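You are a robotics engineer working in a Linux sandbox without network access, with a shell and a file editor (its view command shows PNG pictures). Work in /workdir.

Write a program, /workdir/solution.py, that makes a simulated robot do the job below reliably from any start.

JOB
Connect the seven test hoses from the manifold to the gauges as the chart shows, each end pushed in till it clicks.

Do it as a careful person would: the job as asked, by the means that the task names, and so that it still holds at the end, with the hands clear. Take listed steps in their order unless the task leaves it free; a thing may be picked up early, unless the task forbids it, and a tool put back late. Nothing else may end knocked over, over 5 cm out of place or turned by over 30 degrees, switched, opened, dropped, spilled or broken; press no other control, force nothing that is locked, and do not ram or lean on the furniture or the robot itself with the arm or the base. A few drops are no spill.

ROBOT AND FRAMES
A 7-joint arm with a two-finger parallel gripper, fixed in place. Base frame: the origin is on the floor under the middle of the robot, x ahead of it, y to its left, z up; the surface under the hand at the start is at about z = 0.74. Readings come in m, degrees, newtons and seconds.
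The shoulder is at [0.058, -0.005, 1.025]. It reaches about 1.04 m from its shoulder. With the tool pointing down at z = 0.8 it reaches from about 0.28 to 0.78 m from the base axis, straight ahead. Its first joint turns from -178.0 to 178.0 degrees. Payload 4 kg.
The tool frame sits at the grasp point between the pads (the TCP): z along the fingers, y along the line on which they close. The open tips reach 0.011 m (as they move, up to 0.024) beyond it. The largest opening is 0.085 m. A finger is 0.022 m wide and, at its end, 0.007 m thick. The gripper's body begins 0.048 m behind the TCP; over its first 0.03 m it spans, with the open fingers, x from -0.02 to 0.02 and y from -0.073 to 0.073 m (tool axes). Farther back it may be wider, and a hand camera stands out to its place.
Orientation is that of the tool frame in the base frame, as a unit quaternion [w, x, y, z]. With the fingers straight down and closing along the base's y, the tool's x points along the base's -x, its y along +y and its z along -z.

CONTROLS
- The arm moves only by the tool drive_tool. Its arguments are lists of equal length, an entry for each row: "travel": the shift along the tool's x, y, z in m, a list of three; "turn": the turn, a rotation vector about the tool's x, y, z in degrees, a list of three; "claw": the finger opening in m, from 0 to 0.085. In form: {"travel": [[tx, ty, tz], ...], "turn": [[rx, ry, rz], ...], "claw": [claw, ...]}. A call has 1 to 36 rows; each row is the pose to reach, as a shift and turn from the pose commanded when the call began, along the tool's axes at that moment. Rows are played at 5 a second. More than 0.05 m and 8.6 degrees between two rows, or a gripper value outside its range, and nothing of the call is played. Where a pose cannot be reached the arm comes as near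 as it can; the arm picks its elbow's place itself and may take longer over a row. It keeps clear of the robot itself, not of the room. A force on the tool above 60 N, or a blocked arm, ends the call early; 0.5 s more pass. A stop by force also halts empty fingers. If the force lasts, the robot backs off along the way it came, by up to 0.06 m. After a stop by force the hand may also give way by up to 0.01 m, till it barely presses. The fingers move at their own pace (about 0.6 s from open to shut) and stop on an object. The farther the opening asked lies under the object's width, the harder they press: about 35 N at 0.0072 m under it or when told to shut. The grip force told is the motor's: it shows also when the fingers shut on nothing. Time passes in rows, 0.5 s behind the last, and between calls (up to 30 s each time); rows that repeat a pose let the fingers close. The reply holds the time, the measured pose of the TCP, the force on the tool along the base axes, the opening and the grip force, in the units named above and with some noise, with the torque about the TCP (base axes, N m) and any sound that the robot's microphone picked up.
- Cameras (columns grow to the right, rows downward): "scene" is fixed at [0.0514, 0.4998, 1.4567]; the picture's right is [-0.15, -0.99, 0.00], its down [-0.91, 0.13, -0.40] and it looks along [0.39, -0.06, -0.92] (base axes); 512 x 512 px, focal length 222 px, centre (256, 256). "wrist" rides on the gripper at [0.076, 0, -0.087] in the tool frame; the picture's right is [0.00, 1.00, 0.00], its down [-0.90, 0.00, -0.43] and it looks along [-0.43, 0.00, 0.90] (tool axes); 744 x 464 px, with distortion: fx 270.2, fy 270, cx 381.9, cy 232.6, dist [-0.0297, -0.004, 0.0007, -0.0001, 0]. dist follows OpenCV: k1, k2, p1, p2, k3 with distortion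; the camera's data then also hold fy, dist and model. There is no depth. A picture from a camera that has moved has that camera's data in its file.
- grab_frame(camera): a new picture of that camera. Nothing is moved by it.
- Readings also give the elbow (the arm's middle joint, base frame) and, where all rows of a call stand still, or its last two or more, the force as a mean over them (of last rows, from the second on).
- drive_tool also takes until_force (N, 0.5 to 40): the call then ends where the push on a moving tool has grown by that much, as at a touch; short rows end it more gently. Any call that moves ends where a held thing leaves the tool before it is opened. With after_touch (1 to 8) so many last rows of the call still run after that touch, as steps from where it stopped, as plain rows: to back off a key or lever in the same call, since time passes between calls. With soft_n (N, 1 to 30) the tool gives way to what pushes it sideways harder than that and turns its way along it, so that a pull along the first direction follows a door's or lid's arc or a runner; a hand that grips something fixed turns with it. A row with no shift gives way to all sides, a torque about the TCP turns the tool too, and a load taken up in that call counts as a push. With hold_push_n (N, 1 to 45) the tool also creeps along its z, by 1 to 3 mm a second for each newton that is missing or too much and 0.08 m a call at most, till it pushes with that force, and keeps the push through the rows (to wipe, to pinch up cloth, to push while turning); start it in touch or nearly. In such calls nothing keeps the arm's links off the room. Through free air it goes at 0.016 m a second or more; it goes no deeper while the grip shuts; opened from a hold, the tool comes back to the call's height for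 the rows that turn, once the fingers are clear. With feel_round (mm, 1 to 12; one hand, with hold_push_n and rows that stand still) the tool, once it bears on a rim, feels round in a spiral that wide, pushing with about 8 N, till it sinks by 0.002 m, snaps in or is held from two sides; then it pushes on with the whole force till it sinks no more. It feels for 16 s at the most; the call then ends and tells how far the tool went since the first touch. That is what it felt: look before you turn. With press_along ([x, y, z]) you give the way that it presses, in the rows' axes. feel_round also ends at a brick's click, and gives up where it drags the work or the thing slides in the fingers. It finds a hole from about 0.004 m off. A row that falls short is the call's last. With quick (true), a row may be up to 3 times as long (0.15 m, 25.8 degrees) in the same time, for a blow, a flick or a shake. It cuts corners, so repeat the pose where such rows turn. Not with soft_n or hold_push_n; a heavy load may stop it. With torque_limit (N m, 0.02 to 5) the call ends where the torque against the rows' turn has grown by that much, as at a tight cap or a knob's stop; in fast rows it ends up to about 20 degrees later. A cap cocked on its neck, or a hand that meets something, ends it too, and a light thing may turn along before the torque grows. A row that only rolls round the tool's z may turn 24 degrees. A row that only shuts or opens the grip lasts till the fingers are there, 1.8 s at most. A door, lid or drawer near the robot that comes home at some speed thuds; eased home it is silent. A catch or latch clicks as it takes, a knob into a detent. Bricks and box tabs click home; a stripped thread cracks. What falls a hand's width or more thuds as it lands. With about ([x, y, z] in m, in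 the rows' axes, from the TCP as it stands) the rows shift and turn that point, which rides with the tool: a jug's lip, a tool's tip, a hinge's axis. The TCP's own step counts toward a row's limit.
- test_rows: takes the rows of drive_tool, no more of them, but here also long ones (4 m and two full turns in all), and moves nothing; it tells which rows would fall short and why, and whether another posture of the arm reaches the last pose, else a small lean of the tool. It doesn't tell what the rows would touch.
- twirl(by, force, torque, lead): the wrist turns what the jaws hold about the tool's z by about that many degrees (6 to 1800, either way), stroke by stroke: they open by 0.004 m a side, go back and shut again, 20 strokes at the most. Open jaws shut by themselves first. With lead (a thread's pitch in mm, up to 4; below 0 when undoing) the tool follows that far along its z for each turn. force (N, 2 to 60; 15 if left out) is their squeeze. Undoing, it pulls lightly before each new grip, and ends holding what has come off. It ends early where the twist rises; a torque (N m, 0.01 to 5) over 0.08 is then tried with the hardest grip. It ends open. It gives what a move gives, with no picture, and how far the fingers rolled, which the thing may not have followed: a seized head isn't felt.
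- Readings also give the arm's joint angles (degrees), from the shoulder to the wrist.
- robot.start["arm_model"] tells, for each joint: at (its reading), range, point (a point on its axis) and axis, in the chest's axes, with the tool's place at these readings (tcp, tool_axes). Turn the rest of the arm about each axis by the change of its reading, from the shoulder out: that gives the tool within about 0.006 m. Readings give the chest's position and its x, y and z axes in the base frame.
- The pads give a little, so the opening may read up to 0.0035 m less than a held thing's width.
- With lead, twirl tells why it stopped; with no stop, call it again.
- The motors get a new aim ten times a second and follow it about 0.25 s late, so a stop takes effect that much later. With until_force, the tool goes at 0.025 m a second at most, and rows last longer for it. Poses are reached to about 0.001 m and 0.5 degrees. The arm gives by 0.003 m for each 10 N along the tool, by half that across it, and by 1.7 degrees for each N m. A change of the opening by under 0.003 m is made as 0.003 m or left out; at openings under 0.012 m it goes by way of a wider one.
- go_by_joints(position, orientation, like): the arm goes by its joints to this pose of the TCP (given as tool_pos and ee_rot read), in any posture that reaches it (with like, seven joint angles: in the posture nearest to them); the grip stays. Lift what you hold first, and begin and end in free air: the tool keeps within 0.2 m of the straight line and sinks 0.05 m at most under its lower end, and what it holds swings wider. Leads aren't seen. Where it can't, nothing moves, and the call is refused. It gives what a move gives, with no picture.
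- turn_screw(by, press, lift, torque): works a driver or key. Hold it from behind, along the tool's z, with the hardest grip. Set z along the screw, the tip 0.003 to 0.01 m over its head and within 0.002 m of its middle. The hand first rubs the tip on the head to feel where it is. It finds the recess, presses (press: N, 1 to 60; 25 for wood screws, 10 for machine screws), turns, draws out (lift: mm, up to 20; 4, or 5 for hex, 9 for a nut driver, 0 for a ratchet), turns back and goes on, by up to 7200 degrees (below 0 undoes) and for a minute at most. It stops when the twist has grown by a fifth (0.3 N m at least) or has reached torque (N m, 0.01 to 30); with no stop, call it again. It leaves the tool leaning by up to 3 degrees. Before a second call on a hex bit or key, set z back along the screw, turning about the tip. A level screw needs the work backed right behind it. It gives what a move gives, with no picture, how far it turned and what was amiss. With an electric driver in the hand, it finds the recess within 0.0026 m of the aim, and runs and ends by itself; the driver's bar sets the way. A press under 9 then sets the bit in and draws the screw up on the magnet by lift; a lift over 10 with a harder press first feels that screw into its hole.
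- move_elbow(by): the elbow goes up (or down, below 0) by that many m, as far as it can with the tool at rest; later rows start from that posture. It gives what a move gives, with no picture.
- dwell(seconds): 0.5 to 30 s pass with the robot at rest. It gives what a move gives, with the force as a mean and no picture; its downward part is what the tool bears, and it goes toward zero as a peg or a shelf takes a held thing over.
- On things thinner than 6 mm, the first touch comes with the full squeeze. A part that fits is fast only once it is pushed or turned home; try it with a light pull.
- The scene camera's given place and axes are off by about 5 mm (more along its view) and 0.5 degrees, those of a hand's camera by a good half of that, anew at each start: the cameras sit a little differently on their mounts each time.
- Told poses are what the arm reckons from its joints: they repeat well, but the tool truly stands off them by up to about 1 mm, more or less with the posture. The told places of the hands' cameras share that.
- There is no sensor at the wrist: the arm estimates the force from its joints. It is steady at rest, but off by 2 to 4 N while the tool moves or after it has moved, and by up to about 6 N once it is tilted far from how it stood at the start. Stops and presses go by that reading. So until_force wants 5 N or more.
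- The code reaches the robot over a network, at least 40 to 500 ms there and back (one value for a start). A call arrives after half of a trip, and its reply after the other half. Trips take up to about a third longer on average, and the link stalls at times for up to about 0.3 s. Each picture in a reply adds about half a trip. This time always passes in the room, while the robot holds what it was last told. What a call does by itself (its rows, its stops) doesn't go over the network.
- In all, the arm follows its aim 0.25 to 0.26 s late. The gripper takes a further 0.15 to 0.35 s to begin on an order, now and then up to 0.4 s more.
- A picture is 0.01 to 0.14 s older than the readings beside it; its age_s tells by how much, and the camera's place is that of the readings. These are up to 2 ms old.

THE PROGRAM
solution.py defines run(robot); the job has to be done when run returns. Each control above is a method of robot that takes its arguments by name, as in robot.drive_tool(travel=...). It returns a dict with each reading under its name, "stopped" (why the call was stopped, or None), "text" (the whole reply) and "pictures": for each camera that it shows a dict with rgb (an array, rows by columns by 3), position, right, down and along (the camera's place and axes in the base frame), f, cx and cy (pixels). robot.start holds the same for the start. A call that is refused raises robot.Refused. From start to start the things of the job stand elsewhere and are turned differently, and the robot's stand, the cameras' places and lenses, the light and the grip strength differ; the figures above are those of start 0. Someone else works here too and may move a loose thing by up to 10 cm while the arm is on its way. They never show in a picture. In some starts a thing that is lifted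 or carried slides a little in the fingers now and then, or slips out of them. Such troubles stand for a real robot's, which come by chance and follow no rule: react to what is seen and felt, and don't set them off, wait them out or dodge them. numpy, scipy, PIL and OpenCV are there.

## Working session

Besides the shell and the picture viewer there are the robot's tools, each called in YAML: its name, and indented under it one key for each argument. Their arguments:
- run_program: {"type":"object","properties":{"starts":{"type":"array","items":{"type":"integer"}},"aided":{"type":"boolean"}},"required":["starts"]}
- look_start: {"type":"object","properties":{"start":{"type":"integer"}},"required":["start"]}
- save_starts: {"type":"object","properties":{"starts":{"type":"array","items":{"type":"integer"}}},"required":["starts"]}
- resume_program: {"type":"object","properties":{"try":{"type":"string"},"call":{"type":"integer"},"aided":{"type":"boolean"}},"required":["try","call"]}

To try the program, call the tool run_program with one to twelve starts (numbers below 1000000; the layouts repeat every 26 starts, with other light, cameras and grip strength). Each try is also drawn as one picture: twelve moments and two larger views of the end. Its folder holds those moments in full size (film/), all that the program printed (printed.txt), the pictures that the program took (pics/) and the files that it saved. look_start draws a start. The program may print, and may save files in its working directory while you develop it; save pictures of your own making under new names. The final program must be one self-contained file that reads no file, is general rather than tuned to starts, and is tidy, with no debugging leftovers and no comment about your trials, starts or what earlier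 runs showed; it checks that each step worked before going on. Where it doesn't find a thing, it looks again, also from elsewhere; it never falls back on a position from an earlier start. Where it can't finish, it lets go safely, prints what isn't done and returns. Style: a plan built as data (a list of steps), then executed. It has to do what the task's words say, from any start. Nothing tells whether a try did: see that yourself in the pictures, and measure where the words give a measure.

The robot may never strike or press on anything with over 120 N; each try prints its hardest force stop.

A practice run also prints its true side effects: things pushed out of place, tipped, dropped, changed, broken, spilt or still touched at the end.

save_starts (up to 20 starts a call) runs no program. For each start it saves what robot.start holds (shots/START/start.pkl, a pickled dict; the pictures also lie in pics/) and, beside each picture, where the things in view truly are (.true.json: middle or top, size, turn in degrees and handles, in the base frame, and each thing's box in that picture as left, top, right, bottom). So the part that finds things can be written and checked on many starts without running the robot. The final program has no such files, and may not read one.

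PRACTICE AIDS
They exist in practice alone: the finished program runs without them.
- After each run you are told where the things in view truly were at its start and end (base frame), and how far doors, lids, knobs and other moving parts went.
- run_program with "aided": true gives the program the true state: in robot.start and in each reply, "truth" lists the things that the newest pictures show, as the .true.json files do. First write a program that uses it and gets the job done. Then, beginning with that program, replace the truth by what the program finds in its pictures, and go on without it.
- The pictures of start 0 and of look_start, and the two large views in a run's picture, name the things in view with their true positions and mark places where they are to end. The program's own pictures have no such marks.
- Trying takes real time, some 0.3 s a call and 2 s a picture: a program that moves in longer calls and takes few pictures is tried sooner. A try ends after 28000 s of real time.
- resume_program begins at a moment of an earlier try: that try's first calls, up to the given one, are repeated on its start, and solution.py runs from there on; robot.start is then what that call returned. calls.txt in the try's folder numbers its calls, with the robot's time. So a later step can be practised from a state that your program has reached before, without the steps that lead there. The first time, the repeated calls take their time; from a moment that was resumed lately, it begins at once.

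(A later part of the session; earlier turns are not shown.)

run_program:
  starts: [31,34,44,35,41,49,28,38,46,37,43,45]
  aided: true

```text
start 31: the program ran to its end; ended at 2015 s after 728 calls; force stops 0; side effects: none; picture: runs/036_start31/film.png
truly, at the start (base frame, m): red test hose middle [0.442, 0.085, 0.751]; red hose plug middle [0.358, 0.141, 0.749], turned 55.0 degrees; red hose plug middle [0.376, 0.17, 0.749], turned 33.0 degrees; blue test hose middle [0.057, 0.454, 0.743]; blue hose plug middle [0.154, 0.407, 0.747], turned 165.0 degrees; blue hose plug middle [0.165, 0.446, 0.747], turned 173.0 degrees; yellow test hose middle [0.757, 0.265, 0.743]; yellow hose plug middle [0.655, 0.301, 0.747], turned 153.0 degrees; yellow hose plug middle [0.675, 0.335, 0.747], turned 150.0 degrees; green test hose middle [0.222, 0.682, 0.743]; green hose plug middle [0.314, 0.626, 0.747], turned 163.0 degrees; green hose plug middle [0.328, 0.664, 0.747], turned 158.0 degrees; white test hose middle [0.532, 0.041, 0.744]; white hose plug middle [0.427, 0.057, 0.747], turned 155.0 degrees; white hose plug middle [0.435, 0.087, 0.748], turned -15.0 degrees; orange test hose middle [0.165, 0.629, 0.743]
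truly, at the end (base frame, m): red test hose middle [0.324, 0.436, 0.877]; red hose plug middle [0.385, 0.464, 0.795], turned 75.0 degrees; red hose plug middle [0.23, 0.435, 0.795], turned 171.0 degrees; blue test hose middle [0.318, 0.435, 0.876]; blue hose plug middle [0.261, 0.403, 0.795], turned 31.0 degrees; blue hose plug middle [0.322, 0.527, 0.795], turned 4.0 degrees; yellow test hose middle [0.39, 0.365, 0.807]; yellow hose plug middle [0.294, 0.371, 0.795], turned 85.0 degrees; yellow hose plug middle [0.449, 0.4, 0.795], turned -108.0 degrees; green test hose middle [0.317, 0.422, 0.88]; green hose plug middle [0.325, 0.34, 0.795], turned -163.0 degrees; green hose plug middle [0.354, 0.495, 0.795], turned 75.0 degrees; white test hose middle [0.453, 0.301, 0.833]; white hose plug middle [0.357, 0.308, 0.795], turned 67.0 degrees; white hose plug middle [0.512, 0.337, 0.795], turned 45.0 degrees; orange test hose middle [0.362, 0.367, 0.848]
seated 14 t 2013.7 calls 728

start 34: the program ran to its end; ended at 2167 s after 837 calls; force stops 0; side effects: none; picture: runs/036_start34/film.png
truly, at the start (base frame, m): red test hose middle [0.399, -0.19, 0.745]; red hose plug middle [0.434, -0.088, 0.747], turned 44.0 degrees; red hose plug middle [0.469, -0.108, 0.747], turned 74.0 degrees; blue test hose middle [0.475, 0.366, 0.743]; blue hose plug middle [0.421, 0.274, 0.747], turned 73.0 degrees; blue hose plug middle [0.456, 0.259, 0.747], turned 77.0 degrees; yellow test hose middle [0.811, -0.276, 0.743]; yellow hose plug middle [0.742, -0.192, 0.747], turned 122.0 degrees; yellow hose plug middle [0.778, -0.173, 0.747], turned 119.0 degrees; green test hose middle [0.648, 0.369, 0.743]; green hose plug middle [0.618, 0.265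, 0.747], turned 88.0 degrees; green hose plug middle [0.658, 0.261, 0.747], turned 83.0 degrees; white test hose middle [0.377, -0.275, 0.743]; white hose plug middle [0.409, -0.172, 0.747], turned 51.0 degrees; white hose plug middle [0.444, -0.19, 0.747], turned 50.0 degrees; orange test hose middle [0.538, 0.375, 0.745]
truly, at the end (base frame, m): red test hose middle [0.591, 0.112, 0.846]; red hose plug middle [0.65, 0.105, 0.795], turned 99.0 degrees; red hose plug middle [0.52, 0.195, 0.796], turned -99.0 degrees; blue test hose middle [0.599, 0.122, 0.853]; blue hose plug middle [0.52, 0.15, 0.795], turned 173.0 degrees; blue hose plug middle [0.65, 0.195, 0.795], turned -161.0 degrees; yellow test hose middle [0.615, 0.048, 0.821]; yellow hose plug middle [0.52, 0.105, 0.795], turned 61.0 degrees; yellow hose plug middle [0.65, 0.015, 0.795], turned 152.0 degrees; green test hose middle [0.594, 0.079, 0.838]; green hose plug middle [0.52, 0.06, 0.795], turned 160.0 degrees; green hose plug middle [0.65, 0.15, 0.795], turned 163.0 degrees; white test hose middle [0.62, 0.007, 0.855]; white hose plug middle [0.65, -0.075, 0.795], turned 32.0 degrees; white hose plug middle [0.52, 0.015, 0.795], turned -37.0 degrees; orange test hose middle [0.564, 0.047, 0.841]
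seated 14 t 2167.2 calls 837

start 44: the program ran to its end; ended at 2546 s after 1051 calls; force stops 0; side effects: none; picture: runs/036_start44/film.png
truly, at the start (base frame, m): red test hose middle [0.689, 0.129, 0.745]; red hose plug middle [0.597, 0.184, 0.747], turned -150.0 degrees; red hose plug middle [0.62, 0.213, 0.747], turned -154.0 degrees; blue test hose middle [0.151, 0.566, 0.743]; blue hose plug middle [0.187, 0.465, 0.747], turned 120.0 degrees; blue hose plug middle [0.222, 0.485, 0.747], turned 128.0 degrees; yellow test hose middle [0.751, 0.258, 0.743]; yellow hose plug middle [0.677, 0.337, 0.747], turned 124.0 degrees; yellow hose plug middle [0.711, 0.358, 0.747], turned 124.0 degrees; green test hose middle [0.232, 0.752, 0.743]; green hose plug middle [0.27, 0.651, 0.747], turned 93.0 degrees; green hose plug middle [0.304, 0.672, 0.747], turned 120.0 degrees; white test hose middle [0.551, 0.063, 0.743]; white hose plug middle [0.483, 0.147, 0.747], turned 123.0 degrees; white hose plug middle [0.518, 0.166, 0.747], turned 115.0 degrees; orange test hose middle [0.258, 0.618, 0.743]
truly, at the end (base frame, m): red test hose middle [0.438, 0.529, 0.845]; red hose plug middle [0.491, 0.499, 0.795], turned 104.0 degrees; red hose plug middle [0.336, 0.471, 0.795], turned -4.0 degrees; blue test hose middle [0.442, 0.486, 0.84]; blue hose plug middle [0.368, 0.439, 0.795], turned -112.0 degrees; blue hose plug middle [0.427, 0.562, 0.795], turned -116.0 degrees; yellow test hose middle [0.477, 0.455, 0.874]; yellow hose plug middle [0.399, 0.407, 0.795], turned -1.0 degrees; yellow hose plug middle [0.555, 0.435, 0.795], turned -41.0 degrees; green test hose middle [0.494, 0.461, 0.849]; green hose plug middle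 [0.459, 0.531, 0.795], turned -174.0 degrees; green hose plug middle [0.432, 0.376, 0.795], turned -69.0 degrees; white test hose middle [0.551, 0.354, 0.86]; white hose plug middle [0.619, 0.371, 0.795], turned 127.0 degrees; white hose plug middle [0.463, 0.342, 0.797], turned 8.0 degrees; orange test hose middle [0.459, 0.391, 0.851]
seated 14 t 2546.1 calls 1051

start 35: the program ran to its end; ended at 2655 s after 962 calls; force stops 0; side effects: none; picture: runs/036_start35/film.png
truly, at the start (base frame, m): red test hose middle [0.453, 0.135, 0.743]; red hose plug middle [0.347, 0.155, 0.747], turned 150.0 degrees; red hose plug middle [0.361, 0.192, 0.747], turned 146.0 degrees; blue test hose middle [0.171, 0.541, 0.743]; blue hose plug middle [0.255, 0.474, 0.747], turned 152.0 degrees; blue hose plug middle [0.273, 0.509, 0.747], turned 160.0 degrees; yellow test hose middle [0.739, 0.24, 0.743]; yellow hose plug middle [0.631, 0.249, 0.747], turned 168.0 degrees; yellow hose plug middle [0.642, 0.288, 0.747], turned 164.0 degrees; green test hose middle [0.168, 0.702, 0.743]; green hose plug middle [0.208, 0.601, 0.747], turned 126.0 degrees; green hose plug middle [0.242, 0.623, 0.747], turned 121.0 degrees; white test hose middle [0.486, -0.027, 0.743]; white hose plug middle [0.44, 0.071, 0.747], turned 80.0 degrees; white hose plug middle [0.478, 0.081, 0.748], turned 105.0 degrees; orange test hose middle [0.059, 0.559, 0.743]
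truly, at the end (base frame, m): red test hose middle [0.332, 0.479, 0.822]; red hose plug middle [0.23, 0.435, 0.795], turned 123.0 degrees; red hose plug middle [0.386, 0.463, 0.795], turned -162.0 degrees; blue test hose middle [0.288, 0.469, 0.877]; blue hose plug middle [0.321, 0.527, 0.795], turned 51.0 degrees; blue hose plug middle [0.262, 0.403, 0.795], turned -150.0 degrees; yellow test hose middle [0.335, 0.391, 0.817]; yellow hose plug middle [0.294, 0.37, 0.795], turned -82.0 degrees; yellow hose plug middle [0.449, 0.4, 0.795], turned 2.0 degrees; green test hose middle [0.393, 0.418, 0.846]; green hose plug middle [0.354, 0.494, 0.795], turned 144.0 degrees; green hose plug middle [0.325, 0.339, 0.795], turned -86.0 degrees; white test hose middle [0.409, 0.316, 0.823]; white hose plug middle [0.512, 0.336, 0.797], turned -59.0 degrees; white hose plug middle [0.358, 0.308, 0.796], turned 138.0 degrees; orange test hose middle [0.378, 0.36, 0.821]
seated 14 t 2654.3 calls 962

start 41: the program ran to its end; ended at 2690 s after 1083 calls; force stops 0; side effects: none; picture: runs/036_start41/film.png
truly, at the start (base frame, m): red test hose middle [0.479, -0.219, 0.743]; red hose plug middle [0.518, -0.119, 0.747], turned 35.0 degrees; red hose plug middle [0.553, -0.14, 0.747], turned 35.0 degrees; blue test hose middle [0.612, 0.289, 0.743]; blue hose plug middle [0.537, 0.211, 0.747], turned 57.0 degrees; blue hose plug middle [0.571, 0.19, 0.747], turned 65.0 degrees; yellow test hose middle [0.84, -0.327, 0.743]; yellow hose plug middle [0.819, -0.221, 0.747], turned 94.0 degrees; yellow hose plug middle [0.859, -0.22, 0.747], turned 90.0 degrees; green test hose middle [0.75, 0.378, 0.746]; green hose plug middle [0.761, 0.272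, 0.747], turned -85.0 degrees; green hose plug middle [0.797, 0.286, 0.748], turned -58.0 degrees; white test hose middle [0.57, -0.316, 0.743]; white hose plug middle [0.528, -0.219, 0.747], turned 104.0 degrees; white hose plug middle [0.563, -0.208, 0.747], turned 104.0 degrees; orange test hose middle [0.699, 0.299, 0.743]
truly, at the end (base frame, m): red test hose middle [0.725, 0.122, 0.822]; red hose plug middle [0.62, 0.145, 0.795], turned 82.0 degrees; red hose plug middle [0.75, 0.055, 0.795], turned 174.0 degrees; blue test hose middle [0.709, 0.086, 0.871]; blue hose plug middle [0.75, 0.144, 0.799], turned 46.0 degrees; blue hose plug middle [0.62, 0.1, 0.795], turned -159.0 degrees; yellow test hose middle [0.685, -0.024, 0.823]; yellow hose plug middle [0.62, 0.055, 0.795], turned 40.0 degrees; yellow hose plug middle [0.75, -0.035, 0.795], turned -169.0 degrees; green test hose middle [0.69, 0.024, 0.883]; green hose plug middle [0.62, 0.01, 0.795], turned -100.0 degrees; green hose plug middle [0.75, 0.1, 0.795], turned 65.0 degrees; white test hose middle [0.716, -0.042, 0.816]; white hose plug middle [0.75, -0.125, 0.795], turned 123.0 degrees; white hose plug middle [0.621, -0.035, 0.795], turned -38.0 degrees; orange test hose middle [0.673, 0.008, 0.866]
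seated 14 t 2689.5 calls 1083

start 49: the program ran to its end; ended at 3146 s after 1202 calls; force stops 0; side effects: none; picture: runs/036_start49/film.png
truly, at the start (base frame, m): red test hose middle [0.547, 0.182, 0.743]; red hose plug middle [0.443, 0.216, 0.747], turned 148.0 degrees; red hose plug middle [0.465, 0.25, 0.747], turned 146.0 degrees; blue test hose middle [0.13, 0.571, 0.743]; blue hose plug middle [0.175, 0.473, 0.747], turned 126.0 degrees; blue hose plug middle [0.208, 0.497, 0.747], turned 157.0 degrees; yellow test hose middle [0.806, 0.276, 0.743]; yellow hose plug middle [0.706, 0.317, 0.747], turned 150.0 degrees; yellow hose plug middle [0.728, 0.35, 0.747], turned 147.0 degrees; green test hose middle [0.339, 0.708, 0.743]; green hose plug middle [0.356, 0.601, 0.747], turned 113.0 degrees; green hose plug middle [0.394, 0.615, 0.747], turned 109.0 degrees; white test hose middle [0.61, 0.021, 0.743]; white hose plug middle [0.543, 0.105, 0.747], turned 124.0 degrees; white hose plug middle [0.578, 0.124, 0.747], turned 103.0 degrees; orange test hose middle [0.22, 0.526, 0.752]
truly, at the end (base frame, m): red test hose middle [0.42, 0.457, 0.863]; red hose plug middle [0.336, 0.47, 0.795], turned 106.0 degrees; red hose plug middle [0.491, 0.499, 0.795], turned -164.0 degrees; blue test hose middle [0.408, 0.501, 0.888]; blue hose plug middle [0.367, 0.439, 0.795], turned -113.0 degrees; blue hose plug middle [0.428, 0.562, 0.795], turned -15.0 degrees; yellow test hose middle [0.479, 0.447, 0.817]; yellow hose plug middle [0.555, 0.435, 0.795], turned -49.0 degrees; yellow hose plug middle [0.4, 0.408, 0.795], turned 95.0 degrees; green test hose middle [0.424, 0.443, 0.855]; green hose plug middle [0.431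, 0.375, 0.795], turned -168.0 degrees; green hose plug middle [0.46, 0.531, 0.795], turned 118.0 degrees; white test hose middle [0.538, 0.328, 0.863]; white hose plug middle [0.463, 0.343, 0.795], turned 149.0 degrees; white hose plug middle [0.619, 0.371, 0.795], turned 84.0 degrees; orange test hose middle [0.522, 0.377, 0.867]
seated 14 t 3146.0 calls 1202

start 28: the program ran to its end; ended at 3206 s after 1180 calls; force stops 2, the hardest at 63 N; side effects: none; picture: runs/036_start28/film.png
truly, at the start (base frame, m): red test hose middle [0.421, -0.27, 0.745]; red hose plug middle [0.397, -0.164, 0.747], turned 63.0 degrees; red hose plug middle [0.438, -0.163, 0.748], turned -89.0 degrees; blue test hose middle [0.286, 0.357, 0.743]; blue hose plug middle [0.323, 0.256, 0.747], turned 123.0 degrees; blue hose plug middle [0.357, 0.276, 0.747], turned 131.0 degrees; yellow test hose middle [0.563, -0.288, 0.743]; yellow hose plug middle [0.573, -0.18, 0.747], turned 76.0 degrees; yellow hose plug middle [0.612, -0.192, 0.747], turned 75.0 degrees; green test hose middle [0.561, 0.375, 0.743]; green hose plug middle [0.597, 0.273, 0.747], turned 124.0 degrees; green hose plug middle [0.632, 0.293, 0.747], turned 119.0 degrees; white test hose middle [0.283, -0.265, 0.743]; white hose plug middle [0.296, -0.158, 0.747], turned 76.0 degrees; white hose plug middle [0.334, -0.17, 0.747], turned 69.0 degrees; orange test hose middle [0.48, 0.299, 0.743]
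truly, at the end (base frame, m): red test hose middle [0.404, -0.257, 0.743]; blue test hose middle [0.286, 0.357, 0.743]; blue hose plug middle [0.323, 0.256, 0.747], turned 123.0 degrees; blue hose plug middle [0.357, 0.276, 0.747], turned 131.0 degrees; yellow test hose middle [0.51, 0.094, 0.838]; yellow hose plug middle [0.549, 0.015, 0.795], turned 179.0 degrees; yellow hose plug middle [0.42, 0.105, 0.795], turned -51.0 degrees; green test hose middle [0.561, 0.375, 0.743]; white test hose middle [0.527, 0.009, 0.819]; white hose plug middle [0.55, -0.075, 0.796], turned 123.0 degrees; white hose plug middle [0.421, 0.015, 0.795], turned -47.0 degrees; orange test hose middle [0.548, -0.226, 0.767]; orange hose plug middle [0.564, -0.142, 0.747], turned 94.0 degrees; black test hose middle [0.46, -0.017, 0.825]; black hose plug middle [0.42, -0.075, 0.795], turned -76.0 degrees; black hose plug middle [0.55, -0.03, 0.795], turned 133.0 degrees
seated 6 t 3206.1 calls 1180

start 38: the program ran to its end; ended at 3093 s after 1537 calls; force stops 0; side effects: th yellow hose a on the floor; th yellow hose b on the floor; picture: runs/036_start38/film.png
truly, at the start (base frame, m): red test hose middle [0.686, 0.182, 0.743]; red hose plug middle [0.604, 0.252, 0.747], turned 126.0 degrees; red hose plug middle [0.635, 0.277, 0.747], turned 120.0 degrees; blue test hose middle [0.331, 0.595, 0.743]; blue hose plug middle [0.415, 0.532, 0.747], turned 163.0 degrees; blue hose plug middle [0.429, 0.552, 0.747], turned 156.0 degrees; yellow test hose middle [0.687, 0.313, 0.749]; yellow hose plug middle [0.592, 0.344, 0.747], turned -146.0 degrees; yellow hose plug middle [0.602, 0.383, 0.747], turned 78.0 degrees; green test hose middle [0.341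, 0.738, 0.745]; green hose plug middle [0.398, 0.654, 0.748], turned -65.0 degrees; green hose plug middle [0.424, 0.672, 0.747], turned -12.0 degrees; white test hose middle [0.582, 0.092, 0.743]; white hose plug middle [0.511, 0.173, 0.747], turned 123.0 degrees; white hose plug middle [0.545, 0.193, 0.747], turned 116.0 degrees; orange test hose middle [0.237, 0.662, 0.744]
truly, at the end (base frame, m): red test hose middle [0.467, 0.557, 0.822]; red hose plug middle [0.371, 0.506, 0.795], turned 115.0 degrees; red hose plug middle [0.527, 0.534, 0.795], turned -144.0 degrees; blue test hose middle [0.449, 0.52, 0.817]; blue hose plug middle [0.462, 0.599, 0.798], turned -103.0 degrees; blue hose plug middle [0.403, 0.473, 0.795], turned 53.0 degrees; green test hose middle [0.471, 0.493, 0.822]; green hose plug middle [0.466, 0.411, 0.795], turned 5.0 degrees; green hose plug middle [0.495, 0.566, 0.795], turned -117.0 degrees; white test hose middle [0.544, 0.412, 0.839]; white hose plug middle [0.499, 0.379, 0.795], turned 96.0 degrees; white hose plug middle [0.654, 0.407, 0.795], turned 106.0 degrees; orange test hose middle [0.588, 0.423, 0.85]; orange hose plug middle [0.53, 0.347, 0.795], turned -102.0 degrees; orange hose plug middle [0.558, 0.502, 0.795], turned -115.0 degrees; black test hose middle [0.573, 0.399, 0.825]
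seated 12 t 3092.7 calls 1537

start 46: the program ran to its end; ended at 3129 s after 1543 calls; force stops 0; side effects: none; picture: runs/036_start46/film.png
truly, at the start (base frame, m): red test hose middle [0.407, -0.342, 0.743]; red hose plug middle [0.399, -0.234, 0.747], turned 80.0 degrees; red hose plug middle [0.438, -0.238, 0.747], turned 74.0 degrees; blue test hose middle [0.352, 0.201, 0.743]; blue hose plug middle [0.333, 0.095, 0.747], turned 90.0 degrees; blue hose plug middle [0.373, 0.095, 0.747], turned 98.0 degrees; yellow test hose middle [0.581, -0.379, 0.743]; yellow hose plug middle [0.584, -0.271, 0.747], turned 81.0 degrees; yellow hose plug middle [0.623, -0.28, 0.747], turned 78.0 degrees; green test hose middle [0.61, 0.299, 0.743]; green hose plug middle [0.545, 0.213, 0.747], turned 67.0 degrees; green hose plug middle [0.581, 0.195, 0.747], turned 62.0 degrees; white test hose middle [0.268, -0.284, 0.743]; white hose plug middle [0.299, -0.182, 0.747], turned 62.0 degrees; white hose plug middle [0.335, -0.2, 0.747], turned 27.0 degrees; orange test hose middle [0.492, 0.293, 0.743]
truly, at the end (base frame, m): red test hose middle [0.47, 0.004, 0.822]; red hose plug middle [0.42, 0.094, 0.795], turned -33.0 degrees; red hose plug middle [0.55, 0.005, 0.795], turned -167.0 degrees; blue test hose middle [0.495, 0.155, 0.806]; blue hose plug middle [0.55, 0.094, 0.795], turned 54.0 degrees; blue hose plug middle [0.533, 0.263, 0.747], turned 160.0 degrees; yellow test hose middle [0.455, -0.076, 0.848]; yellow hose plug middle [0.42, 0.005, 0.795], turned -99.0 degrees; yellow hose plug middle [0.55, -0.085, 0.795], turned 117.0 degrees; green test hose middle [0.311, 0.201, 0.748]; green hose plug middle [0.426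, 0.176, 0.749], turned 25.0 degrees; green hose plug middle [0.34, 0.154, 0.75], turned -172.0 degrees; white test hose middle [0.528, -0.114, 0.843]; white hose plug middle [0.55, -0.175, 0.795], turned 66.0 degrees; white hose plug middle [0.42, -0.085, 0.795], turned -79.0 degrees; orange test hose middle [0.481, -0.071, 0.83]
seated 11 t 3129.2 calls 1543

start 37: the program ran to its end; ended at 2779 s after 1078 calls; force stops 1, the hardest at 68 N; side effects: none; picture: runs/036_start37/film.png
truly, at the start (base frame, m): red test hose middle [0.575, 0.229, 0.743]; red hose plug middle [0.476, 0.272, 0.747], turned 150.0 degrees; red hose plug middle [0.511, 0.293, 0.747], turned 95.0 degrees; blue test hose middle [0.153, 0.681, 0.743]; blue hose plug middle [0.19, 0.58, 0.747], turned 121.0 degrees; blue hose plug middle [0.224, 0.6, 0.747], turned 129.0 degrees; yellow test hose middle [0.83, 0.349, 0.743]; yellow hose plug middle [0.728, 0.386, 0.747], turned 153.0 degrees; yellow hose plug middle [0.749, 0.42, 0.747], turned 149.0 degrees; green test hose middle [0.24, 0.77, 0.745]; green hose plug middle [0.334, 0.716, 0.747], turned 72.0 degrees; green hose plug middle [0.345, 0.746, 0.747], turned 82.0 degrees; white test hose middle [0.603, 0.112, 0.743]; white hose plug middle [0.531, 0.192, 0.747], turned 125.0 degrees; white hose plug middle [0.566, 0.213, 0.747], turned 104.0 degrees; orange test hose middle [0.198, 0.723, 0.743]
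truly, at the end (base frame, m): red test hose middle [0.428, 0.518, 0.839]; red hose plug middle [0.336, 0.541, 0.795], turned 107.0 degrees; red hose plug middle [0.491, 0.569, 0.795], turned -150.0 degrees; blue test hose middle [0.431, 0.584, 0.832]; blue hose plug middle [0.428, 0.633, 0.795], turned 76.0 degrees; blue hose plug middle [0.368, 0.509, 0.795], turned -47.0 degrees; yellow test hose middle [0.487, 0.439, 0.845]; yellow hose plug middle [0.4, 0.478, 0.795], turned -88.0 degrees; yellow hose plug middle [0.555, 0.505, 0.795], turned -95.0 degrees; green test hose middle [0.453, 0.531, 0.837]; green hose plug middle [0.431, 0.445, 0.795], turned 126.0 degrees; green hose plug middle [0.46, 0.601, 0.795], turned 135.0 degrees; white test hose middle [0.558, 0.387, 0.849]; white hose plug middle [0.464, 0.413, 0.795], turned 97.0 degrees; white hose plug middle [0.619, 0.442, 0.795], turned 108.0 degrees; orange test hose middle [0.493, 0.455, 0.837]
seated 14 t 2778.2 calls 1078

start 43: the program ran to its end; ended at 2982 s after 1193 calls; force stops 5, the hardest at 79 N; side effects: none; picture: runs/036_start43/film.png
truly, at the start (base frame, m): red test hose middle [0.023, -0.476, 0.743]; red hose plug middle [0.131, -0.49, 0.747], turned -45.0 degrees; red hose plug middle [0.118, -0.528, 0.747], turned -26.0 degrees; blue test hose middle [0.72, -0.476, 0.743]; blue hose plug middle [0.642, -0.401, 0.747], turned -33.0 degrees; blue hose plug middle [0.62, -0.435, 0.747], turned -25.0 degrees; yellow test hose middle [0.043, -0.671, 0.743]; yellow hose plug middle [0.15, -0.681, 0.748], turned -15.0 degrees; yellow hose plug middle [0.139, -0.719, 0.747], turned -15.0 degrees; green test hose middle [0.683, -0.711, 0.743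]; green hose plug middle [0.576, -0.731, 0.747], turned 25.0 degrees; green hose plug middle [0.591, -0.768, 0.747], turned 20.0 degrees; white test hose middle [0.122, -0.453, 0.748]; white hose plug middle [0.221, -0.416, 0.747], turned -3.0 degrees; white hose plug middle [0.23, -0.455, 0.747], turned 11.0 degrees; orange test hose middle [0.605, -0.544, 0.743]
truly, at the end (base frame, m): red test hose middle [0.407, -0.595, 0.848]; red hose plug middle [0.405, -0.65, 0.795], turned 137.0 degrees; red hose plug middle [0.495, -0.521, 0.797], turned -145.0 degrees; blue test hose middle [0.473, -0.578, 0.868]; blue hose plug middle [0.495, -0.65, 0.795], turned -59.0 degrees; blue hose plug middle [0.45, -0.52, 0.795], turned 58.0 degrees; yellow test hose middle [0.36, -0.628, 0.816]; yellow hose plug middle [0.315, -0.65, 0.795], turned -149.0 degrees; yellow hose plug middle [0.405, -0.521, 0.795], turned -149.0 degrees; green test hose middle [0.409, -0.589, 0.84]; green hose plug middle [0.36, -0.52, 0.795], turned 113.0 degrees; green hose plug middle [0.45, -0.65, 0.795], turned 83.0 degrees; white test hose middle [0.239, -0.567, 0.845]; white hose plug middle [0.315, -0.52, 0.795], turned -17.0 degrees; white hose plug middle [0.225, -0.65, 0.795], turned -71.0 degrees; orange test hose middle [0.348, -0.557, 0.838]
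seated 14 t 2981.6 calls 1193

start 45: the program ran to its end; ended at 4563 s after 1895 calls; force stops 0; side effects: none; picture: runs/036_start45/film.png
truly, at the start (base frame, m): red test hose middle [0.595, 0.228, 0.743]; red hose plug middle [0.496, 0.272, 0.747], turned 142.0 degrees; red hose plug middle [0.519, 0.305, 0.747], turned 136.0 degrees; blue test hose middle [-0.038, 0.623, 0.743]; blue hose plug middle [0.057, 0.573, 0.747], turned 165.0 degrees; blue hose plug middle [0.069, 0.611, 0.747], turned -146.0 degrees; yellow test hose middle [0.719, 0.424, 0.743]; yellow hose plug middle [0.627, 0.48, 0.747], turned 142.0 degrees; yellow hose plug middle [0.653, 0.51, 0.747], turned 138.0 degrees; green test hose middle [0.184, 0.763, 0.743]; green hose plug middle [0.273, 0.701, 0.747], turned 159.0 degrees; green hose plug middle [0.289, 0.738, 0.748], turned 156.0 degrees; white test hose middle [0.477, 0.177, 0.743]; white hose plug middle [0.391, 0.241, 0.747], turned 138.0 degrees; white hose plug middle [0.42, 0.269, 0.747], turned 129.0 degrees; orange test hose middle [0.09, 0.733, 0.743]
truly, at the end (base frame, m): red test hose middle [0.138, 0.624, 0.778]; red hose plug middle [0.229, 0.577, 0.795], turned -12.0 degrees; red hose plug middle [0.053, 0.652, 0.749], turned 60.0 degrees; blue test hose middle [-0.038, 0.621, 0.743]; blue hose plug middle [0.057, 0.573, 0.747], turned -117.0 degrees; blue hose plug middle [0.07, 0.608, 0.747], turned -118.0 degrees; yellow test hose middle [0.38, 0.57, 0.821]; yellow hose plug middle [0.294, 0.513, 0.795], turned 106.0 degrees; yellow hose plug middle [0.449, 0.541, 0.795], turned -139.0 degrees; green test hose middle [0.184, 0.763, 0.743]; green hose plug middle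 [0.273, 0.701, 0.747], turned 159.0 degrees; green hose plug middle [0.289, 0.738, 0.748], turned 156.0 degrees; white test hose middle [0.446, 0.425, 0.848]; white hose plug middle [0.357, 0.449, 0.795], turned 109.0 degrees; white hose plug middle [0.513, 0.478, 0.795], turned -11.0 degrees; orange test hose middle [0.401, 0.474, 0.833]
seated 9 t 4563.2 calls 1895
```

```bash
cd /workdir; for s in 31 34 44 35 41 49 28 38 46 37 43 45; do echo "== $s: $(grep -c SNAG runs/036_start$s/log.txt) snags, pops $(grep -c 'heard.*pop' runs/036_start$s/log.txt)"; grep -E "PRINT|HOOK|Trace" runs/036_start$s/log.txt | sed -E 's/PRINT //; s/plug in (both ends|one end) of the ([a-z]+) hose/\2\/\1/; s/ ends| end//' | cut -c1-90 | uniq -c | head -24; done
```

```text
== 31: 0 snags, pops 0
      1 blue/one: the hand was stopped
== 34: 2 snags, pops 0
      1 red/both: a hose is caught on something
== 44: 34 snags, pops 0
      1 red/one: the hand is caught in a hose
      1 black/both: there is no place to lay a hose down
      1 black/both: the hand is caught in a hose
      1 white/both: the fingers did not get hold of the white hose
      1 white/both: the plug did not find port INLET
== 35: 2 snags, pops 0
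      2 white/both: the plug is not in port E
      1 white/both: there is no place to lay a hose down
== 41: 5 snags, pops 0
      1 white/one: the hand was stopped
      1 orange/one: the hand was stopped
      1 orange/both: a hose is caught on something
== 49: 18 snags, pops 0
      1 white/both: the fingers came down on something
      1 white/both: the fingers did not get hold of the white hose
      1 white/both: a hose is caught on something
      1 yellow/both: the plug did not stay in port TOOL
      2 yellow/both: there is no place to lay a hose down
      1 red/both: the fingers did not get hold of the red hose
      2 blue/both: the fingers did not get hold of the blue hose
== 28: 26 snags, pops 1
      1 orange/both: the fingers did not get hold of the orange hose
      1 orange/both: the hand was stopped
      1 orange/both: a plug was pulled out of its port
      1 orange/one: the fingers did not get hold of the orange hose
      1 orange/one: the plug did not find port F
      1 orange/one: the plug did not stay in port F
      1 orange/one: the hand was stopped
      1 orange/one: the plug did not click in port F
      1 orange/one: the fingers did not get hold of the orange hose
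== 38: 0 snags, pops 0
      6 yellow/one: the yellow hose was not found
      8 yellow/both: the yellow hose was not found
      1 black/one: the hand was stopped
      1 black/both: the fingers came down on something
      2 black/both: the fingers did not get hold of the black hose
      1 clear the way for the red hose: the hand was stopped
== 46: 4 snags, pops 1
      1 green/both: a hose is caught on something
      1 green/both: a plug was pulled out of its port
      6 green/one: the green hose was not found
      8 green/both: the green hose was not found
      2 clear the way for the blue hose: the green hose was not found
== 37: 15 snags, pops 0
      1 white/both: the plug did not find port INLET
      2 black/one: the hand was stopped
      1 yellow/one: the hand was stopped
      1 clear the way for the red hose: the hand was stopped
== 43: 29 snags, pops 0
      1 black/both: the hand is caught in a hose
      2 orange/one: the fingers came down on something
      1 orange/one: the plug did not find port F
      1 red/both: a hose is caught on something
      1 red/both: there is no way to carry a hose
      1 green/one: the hand was stopped
      3 green/one: the green hose was not found
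      1 green/one: a hose slipped out of the fingers
      1 green/one: there is no place to lay a hose down
== 45: 0 snags, pops 0
      2 red/both: the plug did not click in port RELIEF
      1 red/both: no plug of the red hose can be taken
      1 red/both: the plug did not click in port RELIEF
      1 red/both: the plug did not find port RELIEF
      1 red/both: the fingers did not get hold of the red hose
      1 red/both: the hand was stopped
      1 red/both: the arm found no way to a pose
```

```bash
cd /workdir; for r in 034 036; do for d in runs/${r}_start*; do f=$(ls $d/pics | head -1); echo $d $(date -r $d/pics/$f +%H:%M) $(date -r $d/log.txt +%H:%M) $(date -r $d/film.png +%H:%M) pics $(ls $d/pics/*.png | wc -l) calls $(wc -l < $d/calls.txt); done; done; df -h /workdir | tail -1; cat lg.sh; cat dev/t_sum.py
```

```text
runs/034_start1 00:00 07:58 00:00 pics 448 calls 1769
runs/034_start10 00:00 07:47 00:00 pics 157 calls 1220
runs/034_start13 00:00 07:24 00:00 pics 97 calls 863
runs/034_start16 00:00 07:59 00:00 pics 243 calls 1534
runs/034_start17 00:00 07:57 00:00 pics 208 calls 1500
runs/034_start19 00:00 07:45 00:00 pics 125 calls 1177
runs/034_start24 00:00 07:33 00:00 pics 117 calls 1068
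runs/034_start25 00:00 07:40 00:00 pics 131 calls 1180
runs/034_start3 00:00 07:36 00:00 pics 127 calls 1039
runs/034_start4 00:00 07:29 00:00 pics 106 calls 913
runs/034_start6 00:00 07:29 00:00 pics 107 calls 952
runs/034_start7 00:00 07:23 00:00 pics 94 calls 841
runs/036_start28 00:00 10:57 00:00 pics 134 calls 1179
runs/036_start31 00:00 09:52 00:00 pics 96 calls 728
runs/036_start34 00:00 09:57 00:00 pics 122 calls 837
runs/036_start35 00:00 10:17 00:00 pics 117 calls 962
runs/036_start37 00:00 10:25 00:00 pics 128 calls 1078
runs/036_start38 00:00 10:23 00:00 pics 485 calls 1537
runs/036_start41 00:00 10:19 00:00 pics 130 calls 1083
runs/036_start43 00:00 10:29 00:00 pics 153 calls 1193
runs/036_start44 00:00 10:19 00:00 pics 127 calls 1051
runs/036_start45 00:00 11:46 00:00 pics 133 calls 1894
runs/036_start46 00:00 10:59 00:00 pics 500 calls 1542
runs/036_start49 00:00 10:31 00:00 pics 141 calls 1202
/dev/vda        252G  6.8G   75G   9% /
#!/bin/bash
# lg.sh RUN from to [width] [all]
d=/workdir/runs/$1; [ -d $d ] || d=$(ls -d /workdir/runs/$1*|tail -1)
f="PIC|^[0-9]+ (drive|go_by|dwell)"; [ -n "$5" ] && f="PIC"
awk -v a=${2:-0} -v b=${3:-99999} '{s=$0; sub(/^[^0-9]*/,"",s); if ($0!~/^PRINT|^  |FAILED/) n=s+0; if(n>=a&&n<=b) print}' $d/log.txt | grep -vE "$f" | cut -c1-${4:-190}
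# one line per step: picks, lay-downs, combs, leans
import sys,glob,re
for pre in sys.argv[1:]:
  for d in sorted(glob.glob(f'/workdir/runs/{pre}'+('*' if 'start' not in pre else '')),key=lambda d:int(d.split('start')[1])):
    out=''; g=None; hg=None
    for l in open(d+'/log.txt'):
        if m:=re.match(r'===== (\d+) t=(\d+) plug in (one|both) .* the (\w+) hose',l): out+=('\n  %s@%s '%(m[4][:3],m[1]) if m[3]=='one' else ' // ')
        elif m:=re.match(r'===== (\d+) t=(\d+) (clear|make|check)',l): out+={'clear':' ; ','make':' ','check':'\n  check@%s t%s '%(m[1],m[2])}[m[3]]
        elif m:=re.match(r'< \d+ plug_grasp \S+ (?:cost (\S+) \((\S+) (\S+) (\S+)\) az(\S+) .*tilt (\S+)|none)',l): g=m
        elif m:=re.match(r'< \d+ pick \S+ o (\S+)',l): out+=' H' if float(m[1])<0.008 else ' P(%.0f,%.0f az%s c%s t%s)'%(float(g[2]),float(g[3]),g[5],g[1],g[6])
        elif m:=re.match(r'< \d+ first_port \S+ (\w+) lean (\S+) land \((\S+) (\S+)',l): out+=' %s^%s>(%s,%s)'%(m[1][:4],m[2],m[3],m[4])
        elif m:=re.match(r'< \d+ lean_toward \S+ (\w+) lean (\S+)',l): out+=' %s^%s'%(m[1][:4],m[2])
        elif m:=re.match(r'< \d+ resting_place \S+ \((\S+) (\S+)',l): out+=' lay(%.0f,%.0f)'%(float(m[1]),float(m[2]))
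        elif re.match(r'< \d+ combing_line',l): out+=' comb'
        elif l.startswith('PRINT'): out+=' !'
        elif 'heard: pop' in l: out+=' POP'
    print(d.split('_')[1],out)
```

```bash
cd /workdir; sed -i "s/(clear|make|check)/(clear|look)/; s/'check':/'look':/; s/elif l.startswith('PRINT')/elif 'SNAG' in l: out+='~'\n        elif l.startswith('PRINT')/" dev/t_sum.py; python3 dev/t_sum.py 036_start{31,34,44,35,41,49} | cut -c1-420
```

```text
start31  ; 
  bla@33  P(261,118 az179 c0.2 t45) G^-150>(347,37) //  P(257,53 az-5 c1.0 t56) RETU^170 ; 
  yel@113  P(260,206 az-165 c2.3 t10) lay(270,210) P(270,209 az73 c0.0 t56) C^-20>(-259,-19) //  P(-239,-21 az-148 c0.2 t45) TOOL^-180 ; 
  ora@219  P(-210,86 az7 c0.3 t45) F^-140>(298,-56) //  P(269,-60 az17 c1.2 t45) PILO^-180 ; 
  red@304  P(156,-85 az170 c0.4 t45) A^-110>(-311,123) //  P(-283,132 az153 c0.3 t45) RELI^-180 ; 
  whi@395  P(268,-133 az-54 c1.0 t35) E^-130>(247,-74) //  P(256,-98 az-4 c0.8 t56) INLE^-30 ; 
  gre@484  P(-211,195 az21 c0.7 t45) D^-120>(202,-74) //  P(162,-87 az-45 c0.3 t45) LOW^-180 ; 
  blu@570  P(-188,-39 az29 c1.0 t45) B^-110>(-266,123) ! H lay(-270,-30) P(-228,187 az55 c0.4 t45) B^-110>(-266,123) //  P(-120,-64 az-100 c1.0 t35) HIGH^-160
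  check@708 t1964 
start34  ; 
  bla@41  P(179,80 az158 c0.0 t56) G^-170>(350,1) //  P(337,-24 az11 c0.3 t45) RETU^180 ; 
  yel@125  P(252,223 az-151 c2.8 t0) lay(240,150) P(240,151 az127 c0.0 t56) C^-30>(-260,-1) //  P(-223,-36 az161 c3.6 t35) lay(-244,-22) P(-237,-22 az158 c1.3 t45) TOOL^180 ; 
  ora@258  P(-207,16 az10 c0.1 t56) F^-140>(298,56) //  P(253,-14 az25 c2.5 t0) lay(325,-49) P(305,-48 az6 c0.3 t45) PILO^180 ; 
  red@371  P(168,-50 az147 c0.2 t45) A^180>(60,-90) //  H lay(-271,44)~ ! H lay(-273,44) P(-370,10 az-149 c3.0 t35) RELI^-170 ; 
  whi@510  P(251,-75 az152 c0.0 t56) E^-130>(247,-73) //  H lay(212,-74) P(257,-97 az-37 c0.2 t45) INLE^0~ ; 
  gre@633  P(-205,97 az-5 c1.6 t35) D^-120>(195,-90) //  P(184,-115 az-48 c0.2 t45) LOW^-170 ; 
  blu@723  P(-214,-100 az-21 c0.3 t45) B^-100>(-285,90) //  P(-190,15 az-166 c0.8 t35) HIGH^-160
  check@818 t2131 
start44  ; 
  red@33  P(248,18 az-177 c0.8 t35) lay(420,-60)~~~~~~~~~~~~~~~~ ! P(418,-59 az-3 c0.4 t56) A^-140>(67,-74) //  P(39,-104 az-65 c0.3 t56) RELI^-30 ; 
  gre@172  P(-300,120 az-15 c2.5 t-10) lay(420,-60) P(420,-61 az-52 c0.2 t45) D^-20>(-202,-73) //  P(-180,-70 az-124 c1.1 t45) LOW^-160 ; 
  ora@280  P(-195,80 az18 c0.0 t56) F^10>(-105,-91) //  P(-94,-86 az164 c0.2 t45) PILO^-0 ;  P(199,-125 az164 c0.7 t45) lay(-240,210)
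  yel@403  P(202,152 az171 c2.1 t35) C^-120>(150,-91) //  P(113,-57 az-72 c0.8 t45) TOOL^-30 ; 
  bla@495  P(301,86 az71 c1.9 t56) G^-0>(-60,-91) //  H ! H lay(278,-23)~~~~~~~~~~~~~~~~ ! H lay(263,20) P(280,44 az68 c0.1 t56) RETU^-10 ; 
  whi@690  P(-197,-0 az-25 c1.6 t35) E^-130>(253,-56) //  ! P(209,-111 az-24 c1.5 t45) INLE^-30 ! lay(259,-109) H lay(187,-93)~~ P(191,-103 az-18 c1.8 t35) INLE^-40 ; 
  blu@915  P(-237,-109 az-15 c0.3 t45) B^-70>(-298,-55) //  P(-244,-12 az-145 c2.1 t20) lay(-314,-86) P(-193,-13 az-129 c2.0 t35) HIGH^-160
  check@1030 t2500 
start35  ; 
  whi@33  P(272,-109 az151 c0.1 t56) INLE^170>(330,39) //  P(321,72 az-45 c0.2 t45) E^170~ ! lay(313,39) P(303,73 az44 c1.8 t35) E^-140 ! lay(313,39) H ! P(303,113 az-47 c3.1 t20) lay(372,92) P(372,100 az-21 c2.0 t45) E^-160~ ; 
  bla@285  P(208,10 az159 c0.0 t56) G^-60>(311,123) //  P(187,68 az28 c1.6 t35) lay(328,52) P(223,61 az-15 c2.2 t10) lay(303,109) P(228,87 az5 c0.8 t35) RETU^-150 ; 
  yel@408  P(262,188 az-151 c2.2 t10) lay(270,150) P(269,149 az143 c0.0 t56) TOOL^-130>(257,167) //  P(236,152 az-24 c0.0 t56) C^170 ; 
  ora@515  P(-237,-46 az4 c0.9 t45) F^-60>(266,123) //  P(273,105 az-1 c0.8 t35) lay(314,-86) P(284,-58 az-47 c0.2 t45) PILO^-180 ;  H lay(-270,60)
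  red@637  P(146,-115 az-153 c0.4 t56) A^-20>(-343,-56) //  P(-289,-102 az-175 c0.9 t35) RELI^-180 ; 
  gre@735  P(-260,141 az-13 c2.2 t10) lay(-240,210) P(-240,210 az55 c0.1 t56) D^-40>(-195,-91) //  P(-125,-97 az-98 c0.2 t45) LOW^-180 ; 
  blu@841  P(-451,44 az-152 c0.0 t56) B^-110>(-276,108) //  P(-185,80 az-166 c2.1 t20) lay(-277,-72) P(-266,-63 az-125 c0.4 t45) HIGH^-170
  check@942 t2607 
start41  ; 
  whi@33  P(219,-56 az-165 c0.6 t45) E^-130>(260,0) ! P(217,-59 az-165 c1.1 t45) E^-130>(260,0) //  P(210,19 az-25 c1.6 t35) lay(285,0) P(256,12 az-18 c0.2 t45) INLE^-30 ; 
  bla@154  P(276,81 az-178 c2.4 t0) lay(420,0) P(203,-15 az157 c0.9 t45) G^-50>(-67,-74) //  P(-75,-98 az178 c0.0 t56) RETU^-170 ; 
  yel@301  P(231,199 az-180 c3.6 t0) lay(420,0) P(421,2 az-23 c0.7 t45) C^-50>(-260,-0) //  P(-238,16 az-164 c0.2 t45) TOOL^-170 ; 
  ora@416  P(-182,51 az-4 c1.6 t35) lay(240,210) ! P(-182,92 az3 c2.3 t35) lay(240,210) P(440,62 az13 c0.2 t45) F^-130>(298,-55) //  P(264,-103 az8 c2.4 t0) lay(318,-74) P(313,-73 az4 c1.0 t56) PILO^-170~~~ ! P(281,-76 az-13 c0.6 t45) PILO^-160~~ ; 
  red@591  P(129,-101 az147 c0.0 t56) A^-20>(-343,-56) //  P(-286,-93 az-179 c0.8 t35) RELI^-160 ; 
  gre@684  P(-262,140 az0 c3.0 t0) lay(390,-0) P(347,-38 az71 c1.1 t45) D^-120>(202,-73) //  P(173,-68 az-31 c1.0 t35) lay(219,-97) P(221,-96 az-37 c0.8 t35) LOW^-160 ; 
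  blu@809  P(-201,-84 az-33 c0.8 t35) lay(-420,120) P(-385,-102 az-135 c0.0 t56) B^-70>(-298,-56) //  P(-284,-73 az-114 c0.2 t45) HIGH^-160
  check@979 t2505  F^-60 HIGH^-160
start49  ; 
  whi@33  P(271,-110 az163 c0.0 t56) E^10>(-157,-74) //  ! ! H lay(215,10) P(218,7 az40 c2.4 t45) INLE^-30~ !~~~~~~~~~~ P(179,-24 az42 c3.7 t10) lay(285,14) P(212,-11 az30 c4.0 t10) lay(-168,-110) P(-74,-104 az-127 c0.0 t56) INLE^-20 ; 
  bla@234  P(225,60 az169 c0.2 t45) G^-50>(-67,-74) //  P(-37,-99 az-119 c0.6 t45) RETU^180 ; 
  yel@324  P(234,155 az-167 c3.0 t10) lay(420,90) P(220,-12 az-100 c3.5 t-10) lay(420,-90) P(417,-90 az-37 c0.0 t56) C^-40>(-259,18) //  P(-263,-2 az-158 c1.6 t45) TOOL^180 ! H ! H ! P(15,12 az-47 c3.1 t10) lay(-243,30) P(-240,15 az-152 c1.7 t35) TOOL^-150 ; 
  ora@696  P(-178,-110 az0 c0.0 t56) F^-60>(-104,-92) //  P(88,-49 az-151 c4.4 t35) lay(304,-108)~~~~~~~ P(284,-123 az-51 c1.2 t35) lay(314,-85) P(309,-89 az-7 c0.0 t56) PILO^180 ; 
  red@839  P(121,-103 az-170 c0.0 t56) A^-40>(-337,73) //  ! P(-265,53 az121 c1.0 t56) RELI^180 ; 
  gre@940  P(-213,105 az-26 c2.4 t0) lay(420,-60) P(419,-61 az-7 c0.0 t56) D^-130>(195,-90) //  P(169,-96 az-60 c0.8 t35) LOW^-160 ; 
  blu@1053  P(-249,-112 az-8 c0.4 t45) B^-70>(-297,-57) //  P(-183,14 az-146 c1.5 t35) lay(-314,-87) ! ! H lay(-248,-62) P(-317,-72 az-152 c0.9 t45) HIGH^-150
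```

```bash
cd /workdir; python3 dev/t_sum.py 036_start{28,38,46,37,43,45} | cut -c1-700
```

```text
start28  ; 
  whi@33  P(231,-85 az163 c0.4 t45) E^-150>(253,-55) //  P(222,-54 az-51 c0.2 t45) INLE^-30 ; 
  bla@114  P(223,83 az163 c0.0 t56) G^10>(-51,-108) //  P(14,-141 az-161 c0.7 t56) RETU^170 ; 
  yel@220  P(251,193 az163 c0.0 t56) C^-140>(150,-90) //  P(89,-90 az-42 c0.2 t45) TOOL^-180 ; 
  ora@420  H lay(-270,90) P(-452,-24 az-159 c0.0 t56) F^-140>(292,-73) //  ! P(254,-9 az-15 c3.0 t35) lay(264,-100) P(194,-53 az-45 c2.8 t10) lay(280,-61) P(214,-35 az-30 c1.6 t35) lay(298,-120) P(208,-46 az-43 c1.2 t35) lay(-129,-98)~~~~~~~~~~~~~ ! H lay(178,-83)~~~~~~~~~~~~~ POP ! ; 
  whi@665  //  ; 
  bla@665  //  ; 
  yel@665  //  ; 
  ora@665  ! P(82,-105 az-158 c0.9 t45) F^-150>(276,108) ! lay(270,210) H lay(360,90) P(404,35 az-13 c0.1 t56) F^-150>(298,-55) ! H lay(360,60) ! P(411,39 az-46 c1.5 t45) lay(360,-90) P(363,-87 az-104 c0.9 t56) F^-150>(285,-90) ! lay(240,120) H lay(360,120) !
start38  ; 
  yel@33  P(115,77 az-152 c2.6 t-10) lay(300,-60) ! ! ! ! ! ! //  ! ! ! ! ! ! ! ! ; 
  bla@811  P(246,78 az-147 c2.4 t0) lay(-300,-60) ! H lay(-270,-30) P(-454,-33 az157 c0.4 t56) G^-50>(-67,-74) //  ! ! ! H lay(8,-65) P(46,-109 az-22 c0.6 t56) RETU^-150 ; 
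  whi@1020  P(200,-136 az166 c0.0 t56) E^-50>(-157,-74) //  P(-177,-94 az-142 c0.0 t56) INLE^-30 ; 
  ora@1110  P(-232,27 az12 c2.8 t45) F^-60>(-105,-91) //  P(-11,-75 az-110 c0.4 t45) PILO^-160 ;  !
  red@1238  P(209,-14 az174 c0.2 t45) A^-30>(-337,-74) //  P(-295,-97 az-174 c0.8 t35) RELI^-160 ; 
  gre@1330  P(-220,124 az-21 c3.5 t-10) lay(-300,-60) P(-302,-63 az149 c0.5 t45) D^-130>(186,-107) //  P(118,-60 az-75 c0.4 t45) LOW^-160 ; 
  blu@1436  P(-234,31 az29 c0.2 t45) B^-50>(-292,-74) //  P(-169,-84 az-119 c0.2 t45) HIGH^-150
start46  ; 
  whi@33  P(161,-84 az154 c0.4 t45) E^-170>(253,-55) //  P(257,-30 az-34 c0.0 t56) INLE^-30 ; 
  bla@115  P(194,78 az-180 c0.2 t45) G^-50>(-67,-75) //  P(-32,-91 az-128 c1.3 t35) RETU^-150 ; 
  yel@206  P(231,165 az168 c0.2 t45) C^170>(142,-107) //  P(136,-98 az-50 c1.1 t35) TOOL^-150 ; 
  ora@293  P(-225,60 az-17 c0.2 t45) F^-60>(-112,-75) //  P(-43,-46 az-136 c2.0 t56) PILO^170 ; 
  red@382  P(193,-19 az172 c0.0 t56) A^-120>(-312,122) //  P(-288,119 az165 c2.4 t45) RELI^170 ; 
  gre@475  P(-256,122 az-27 c0.8 t35) LOW^170>(-70,-84) //  P(-99,-57 az-123 c1.0 t45) lay(-309,31) P(-273,40 az170 c0.2 t45) D^-50~~~ ! P(-271,38 az156 c2.3 t35) D^-50~ POP ! lay(-318,55) ; 
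  whi@591  //  ; 
  bla@591  //  ; 
  yel@591  //  ; 
  ora@591  //  ; 
  red@591  //  ; 
  gre@591  ! ! ! ! ! ! //  ! ! ! ! ! ! ! ! ;  ! !
  blu@1471  H lay(-390,-30) P(-476,3 az139 c0.2 t45) HIGH^-40>(-347,166)
start37  ; 
  whi@33  P(250,-108 az166 c0.0 t56) E^-40>(-157,-74) //  P(-105,-88 az179 c1.1 t56) INLE^-30 ! lay(-169,-110) P(-46,-67 az131 c1.1 t45) INLE^-30 ; 
  bla@198  P(226,56 az-155 c2.2 t10) lay(390,60) ! P(210,92 az-154 c2.8 t10) lay(420,60) ! H lay(390,-60) P(196,34 az136 c0.3 t45) G^-60>(-67,-74) //  P(-16,-111 az-101 c0.7 t45) RETU^-170 ; 
  yel@327  P(253,168 az-165 c3.6 t0) lay(420,-90) ! H lay(360,-30) P(274,112 az123 c0.2 t56) C^170>(150,-90) //  P(112,-96 az10 c0.0 t56) TOOL^-170 ;  H lay(360,-0)
  ora@508  P(331,127 az137 c3.7 t35) F^-110>(298,-55) //  P(288,-113 az-16 c0.4 t45) PILO^-160 ;  P(301,119 az73 c1.0 t56) lay(420,120)~~~~~~~~~~~~~~~ !
  red@681  P(153,-91 az171 c0.0 t56) A^-30>(-330,90) //  P(-284,-11 az155 c2.3 t45) RELI^-160 ; 
  gre@773  P(239,5 az161 c0.0 t56) D^-130>(202,-73) //  P(187,-79 az-51 c0.0 t56) LOW^-150 ; 
  blu@932  P(-266,-77 az-13 c2.1 t20) lay(420,120) P(370,-63 az-64 c1.6 t35) B^-70>(-285,90) //  P(-265,116 az180 c1.5 t35) HIGH^-150
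  check@1058 t2732 
start43  ; 
  whi@33  P(139,-103 az-167 c0.0 t56) E^-20>(-149,-92) //  P(-103,-89 az-179 c1.0 t56) INLE^-30 ; 
  bla@122  P(295,57 az-164 c0.1 t56) G^-0>(-67,-75) //  H lay(301,36)~~~~~~~~~~~~~~~~ ! P(324,39 az22 c1.0 t56) RETU^-160~ ; 
  yel@272  P(219,201 az165 c0.0 t56) C^-150>(150,-90) //  P(125,-85 az-66 c1.4 t45) TOOL^-150 ; 
  ora@365  ! ! H lay(390,-30) P(385,-102 az-75 c0.8 t45) F^-120>(285,-90) ! lay(240,180) P(240,159 az163 c1.3 t45) F^-120>(285,-90) //  P(257,-137 az-30 c0.2 t45) PILO^-140 ; 
  red@622  P(254,5 az139 c0.4 t45) A^-130>(60,-90) //  P(32,-77 az-60 c1.3 t45) lay(85,-96)~~~ ! H lay(15,-98) P(22,-138 az1 c0.4 t45) RELI^-140 ! lay(85,-96) H lay(-44,-92) P(38,-49 az33 c3.0 t66) RELI^-130 ; 
  gre@799  H lay(300,60)~~~ !~ !~ !~~~ !~ H lay(300,0) ! H lay(390,30) P(247,47 az175 c2.9 t20) lay(390,210) H ! //  P(381,208 az98 c0.8 t56) D^-130>(195,-90) P(113,-59 az-6 c1.7 t45) LOW^-130 ; 
  blu@1053  P(-260,-88 az-33 c3.2 t0) lay(210,-60) P(210,-58 az-152 c0.0 t56) B^-120>(105,-90) //  P(33,-55 az-56 c1.2 t35) HIGH^-120
  check@1174 t2936 
start45  ; 
  whi@33  P(217,-123 az178 c0.0 t56) E^-30>(-157,-73) //  P(-105,-78 az178 c1.2 t45) INLE^-30 ; 
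  bla@127  P(219,131 az-176 c1.0 t45) G^-50>(-67,-73) //  P(-38,-88 az-131 c0.2 t45) RETU^-170 ; 
  yel@225  P(214,213 az-178 c2.8 t0) lay(270,150) P(268,148 az136 c0.0 t56) C^-30>(-253,-55) //  P(-213,-77 az174 c0.8 t45) TOOL^-160 ; 
  ora@339  P(-236,7 az8 c2.2 t10) lay(420,150) P(422,151 az14 c0.2 t45) F^-120>(298,-56) //  P(275,-69 az-53 c0.2 t45) PILO^-160 ; 
  red@452  P(268,-27 az-169 c0.0 t56) A^-140>(51,-108) //  P(-26,-60 az-80 c1.1 t35) lay(-328,-52) P(-326,-43 az-137 c0.4 t45) RELI^-150 ! lay(-328,-52) P(-271,-7 az145 c1.1 t35) lay(-328,-52) P(-271,-36 az170 c0.8 t56) RELI^-160 ! lay(-367,-62) H lay(-261,-34) P(-304,-75 az-72 c3.8 t10) lay(-335,11) P(-331,13 az-116 c2.9 t0) lay(-328,-52) P(-317,-49 az-94 c2.5 t10) lay(-359,-86) ! P(-318,-51 az-101 c2.8 t-10) lay(-328,-52) P(-328,-48 az-109 c2.9 t-10) lay(-349,-109) P(-321,-41 az-122 c2.7 t35) RELI^-150 ! lay(-328,-52) P(-299,52 az-132 c5.0 t0) lay(-322,-72) P(-310,-3 az-124 c2.9 t10) lay(-328,-52) P(-300,-35 az-116 c3.3 t0) lay(-367,-62) P(-305,-39 az-130 c1.6 t56) RELI^-150 ! lay(-328,-52
```

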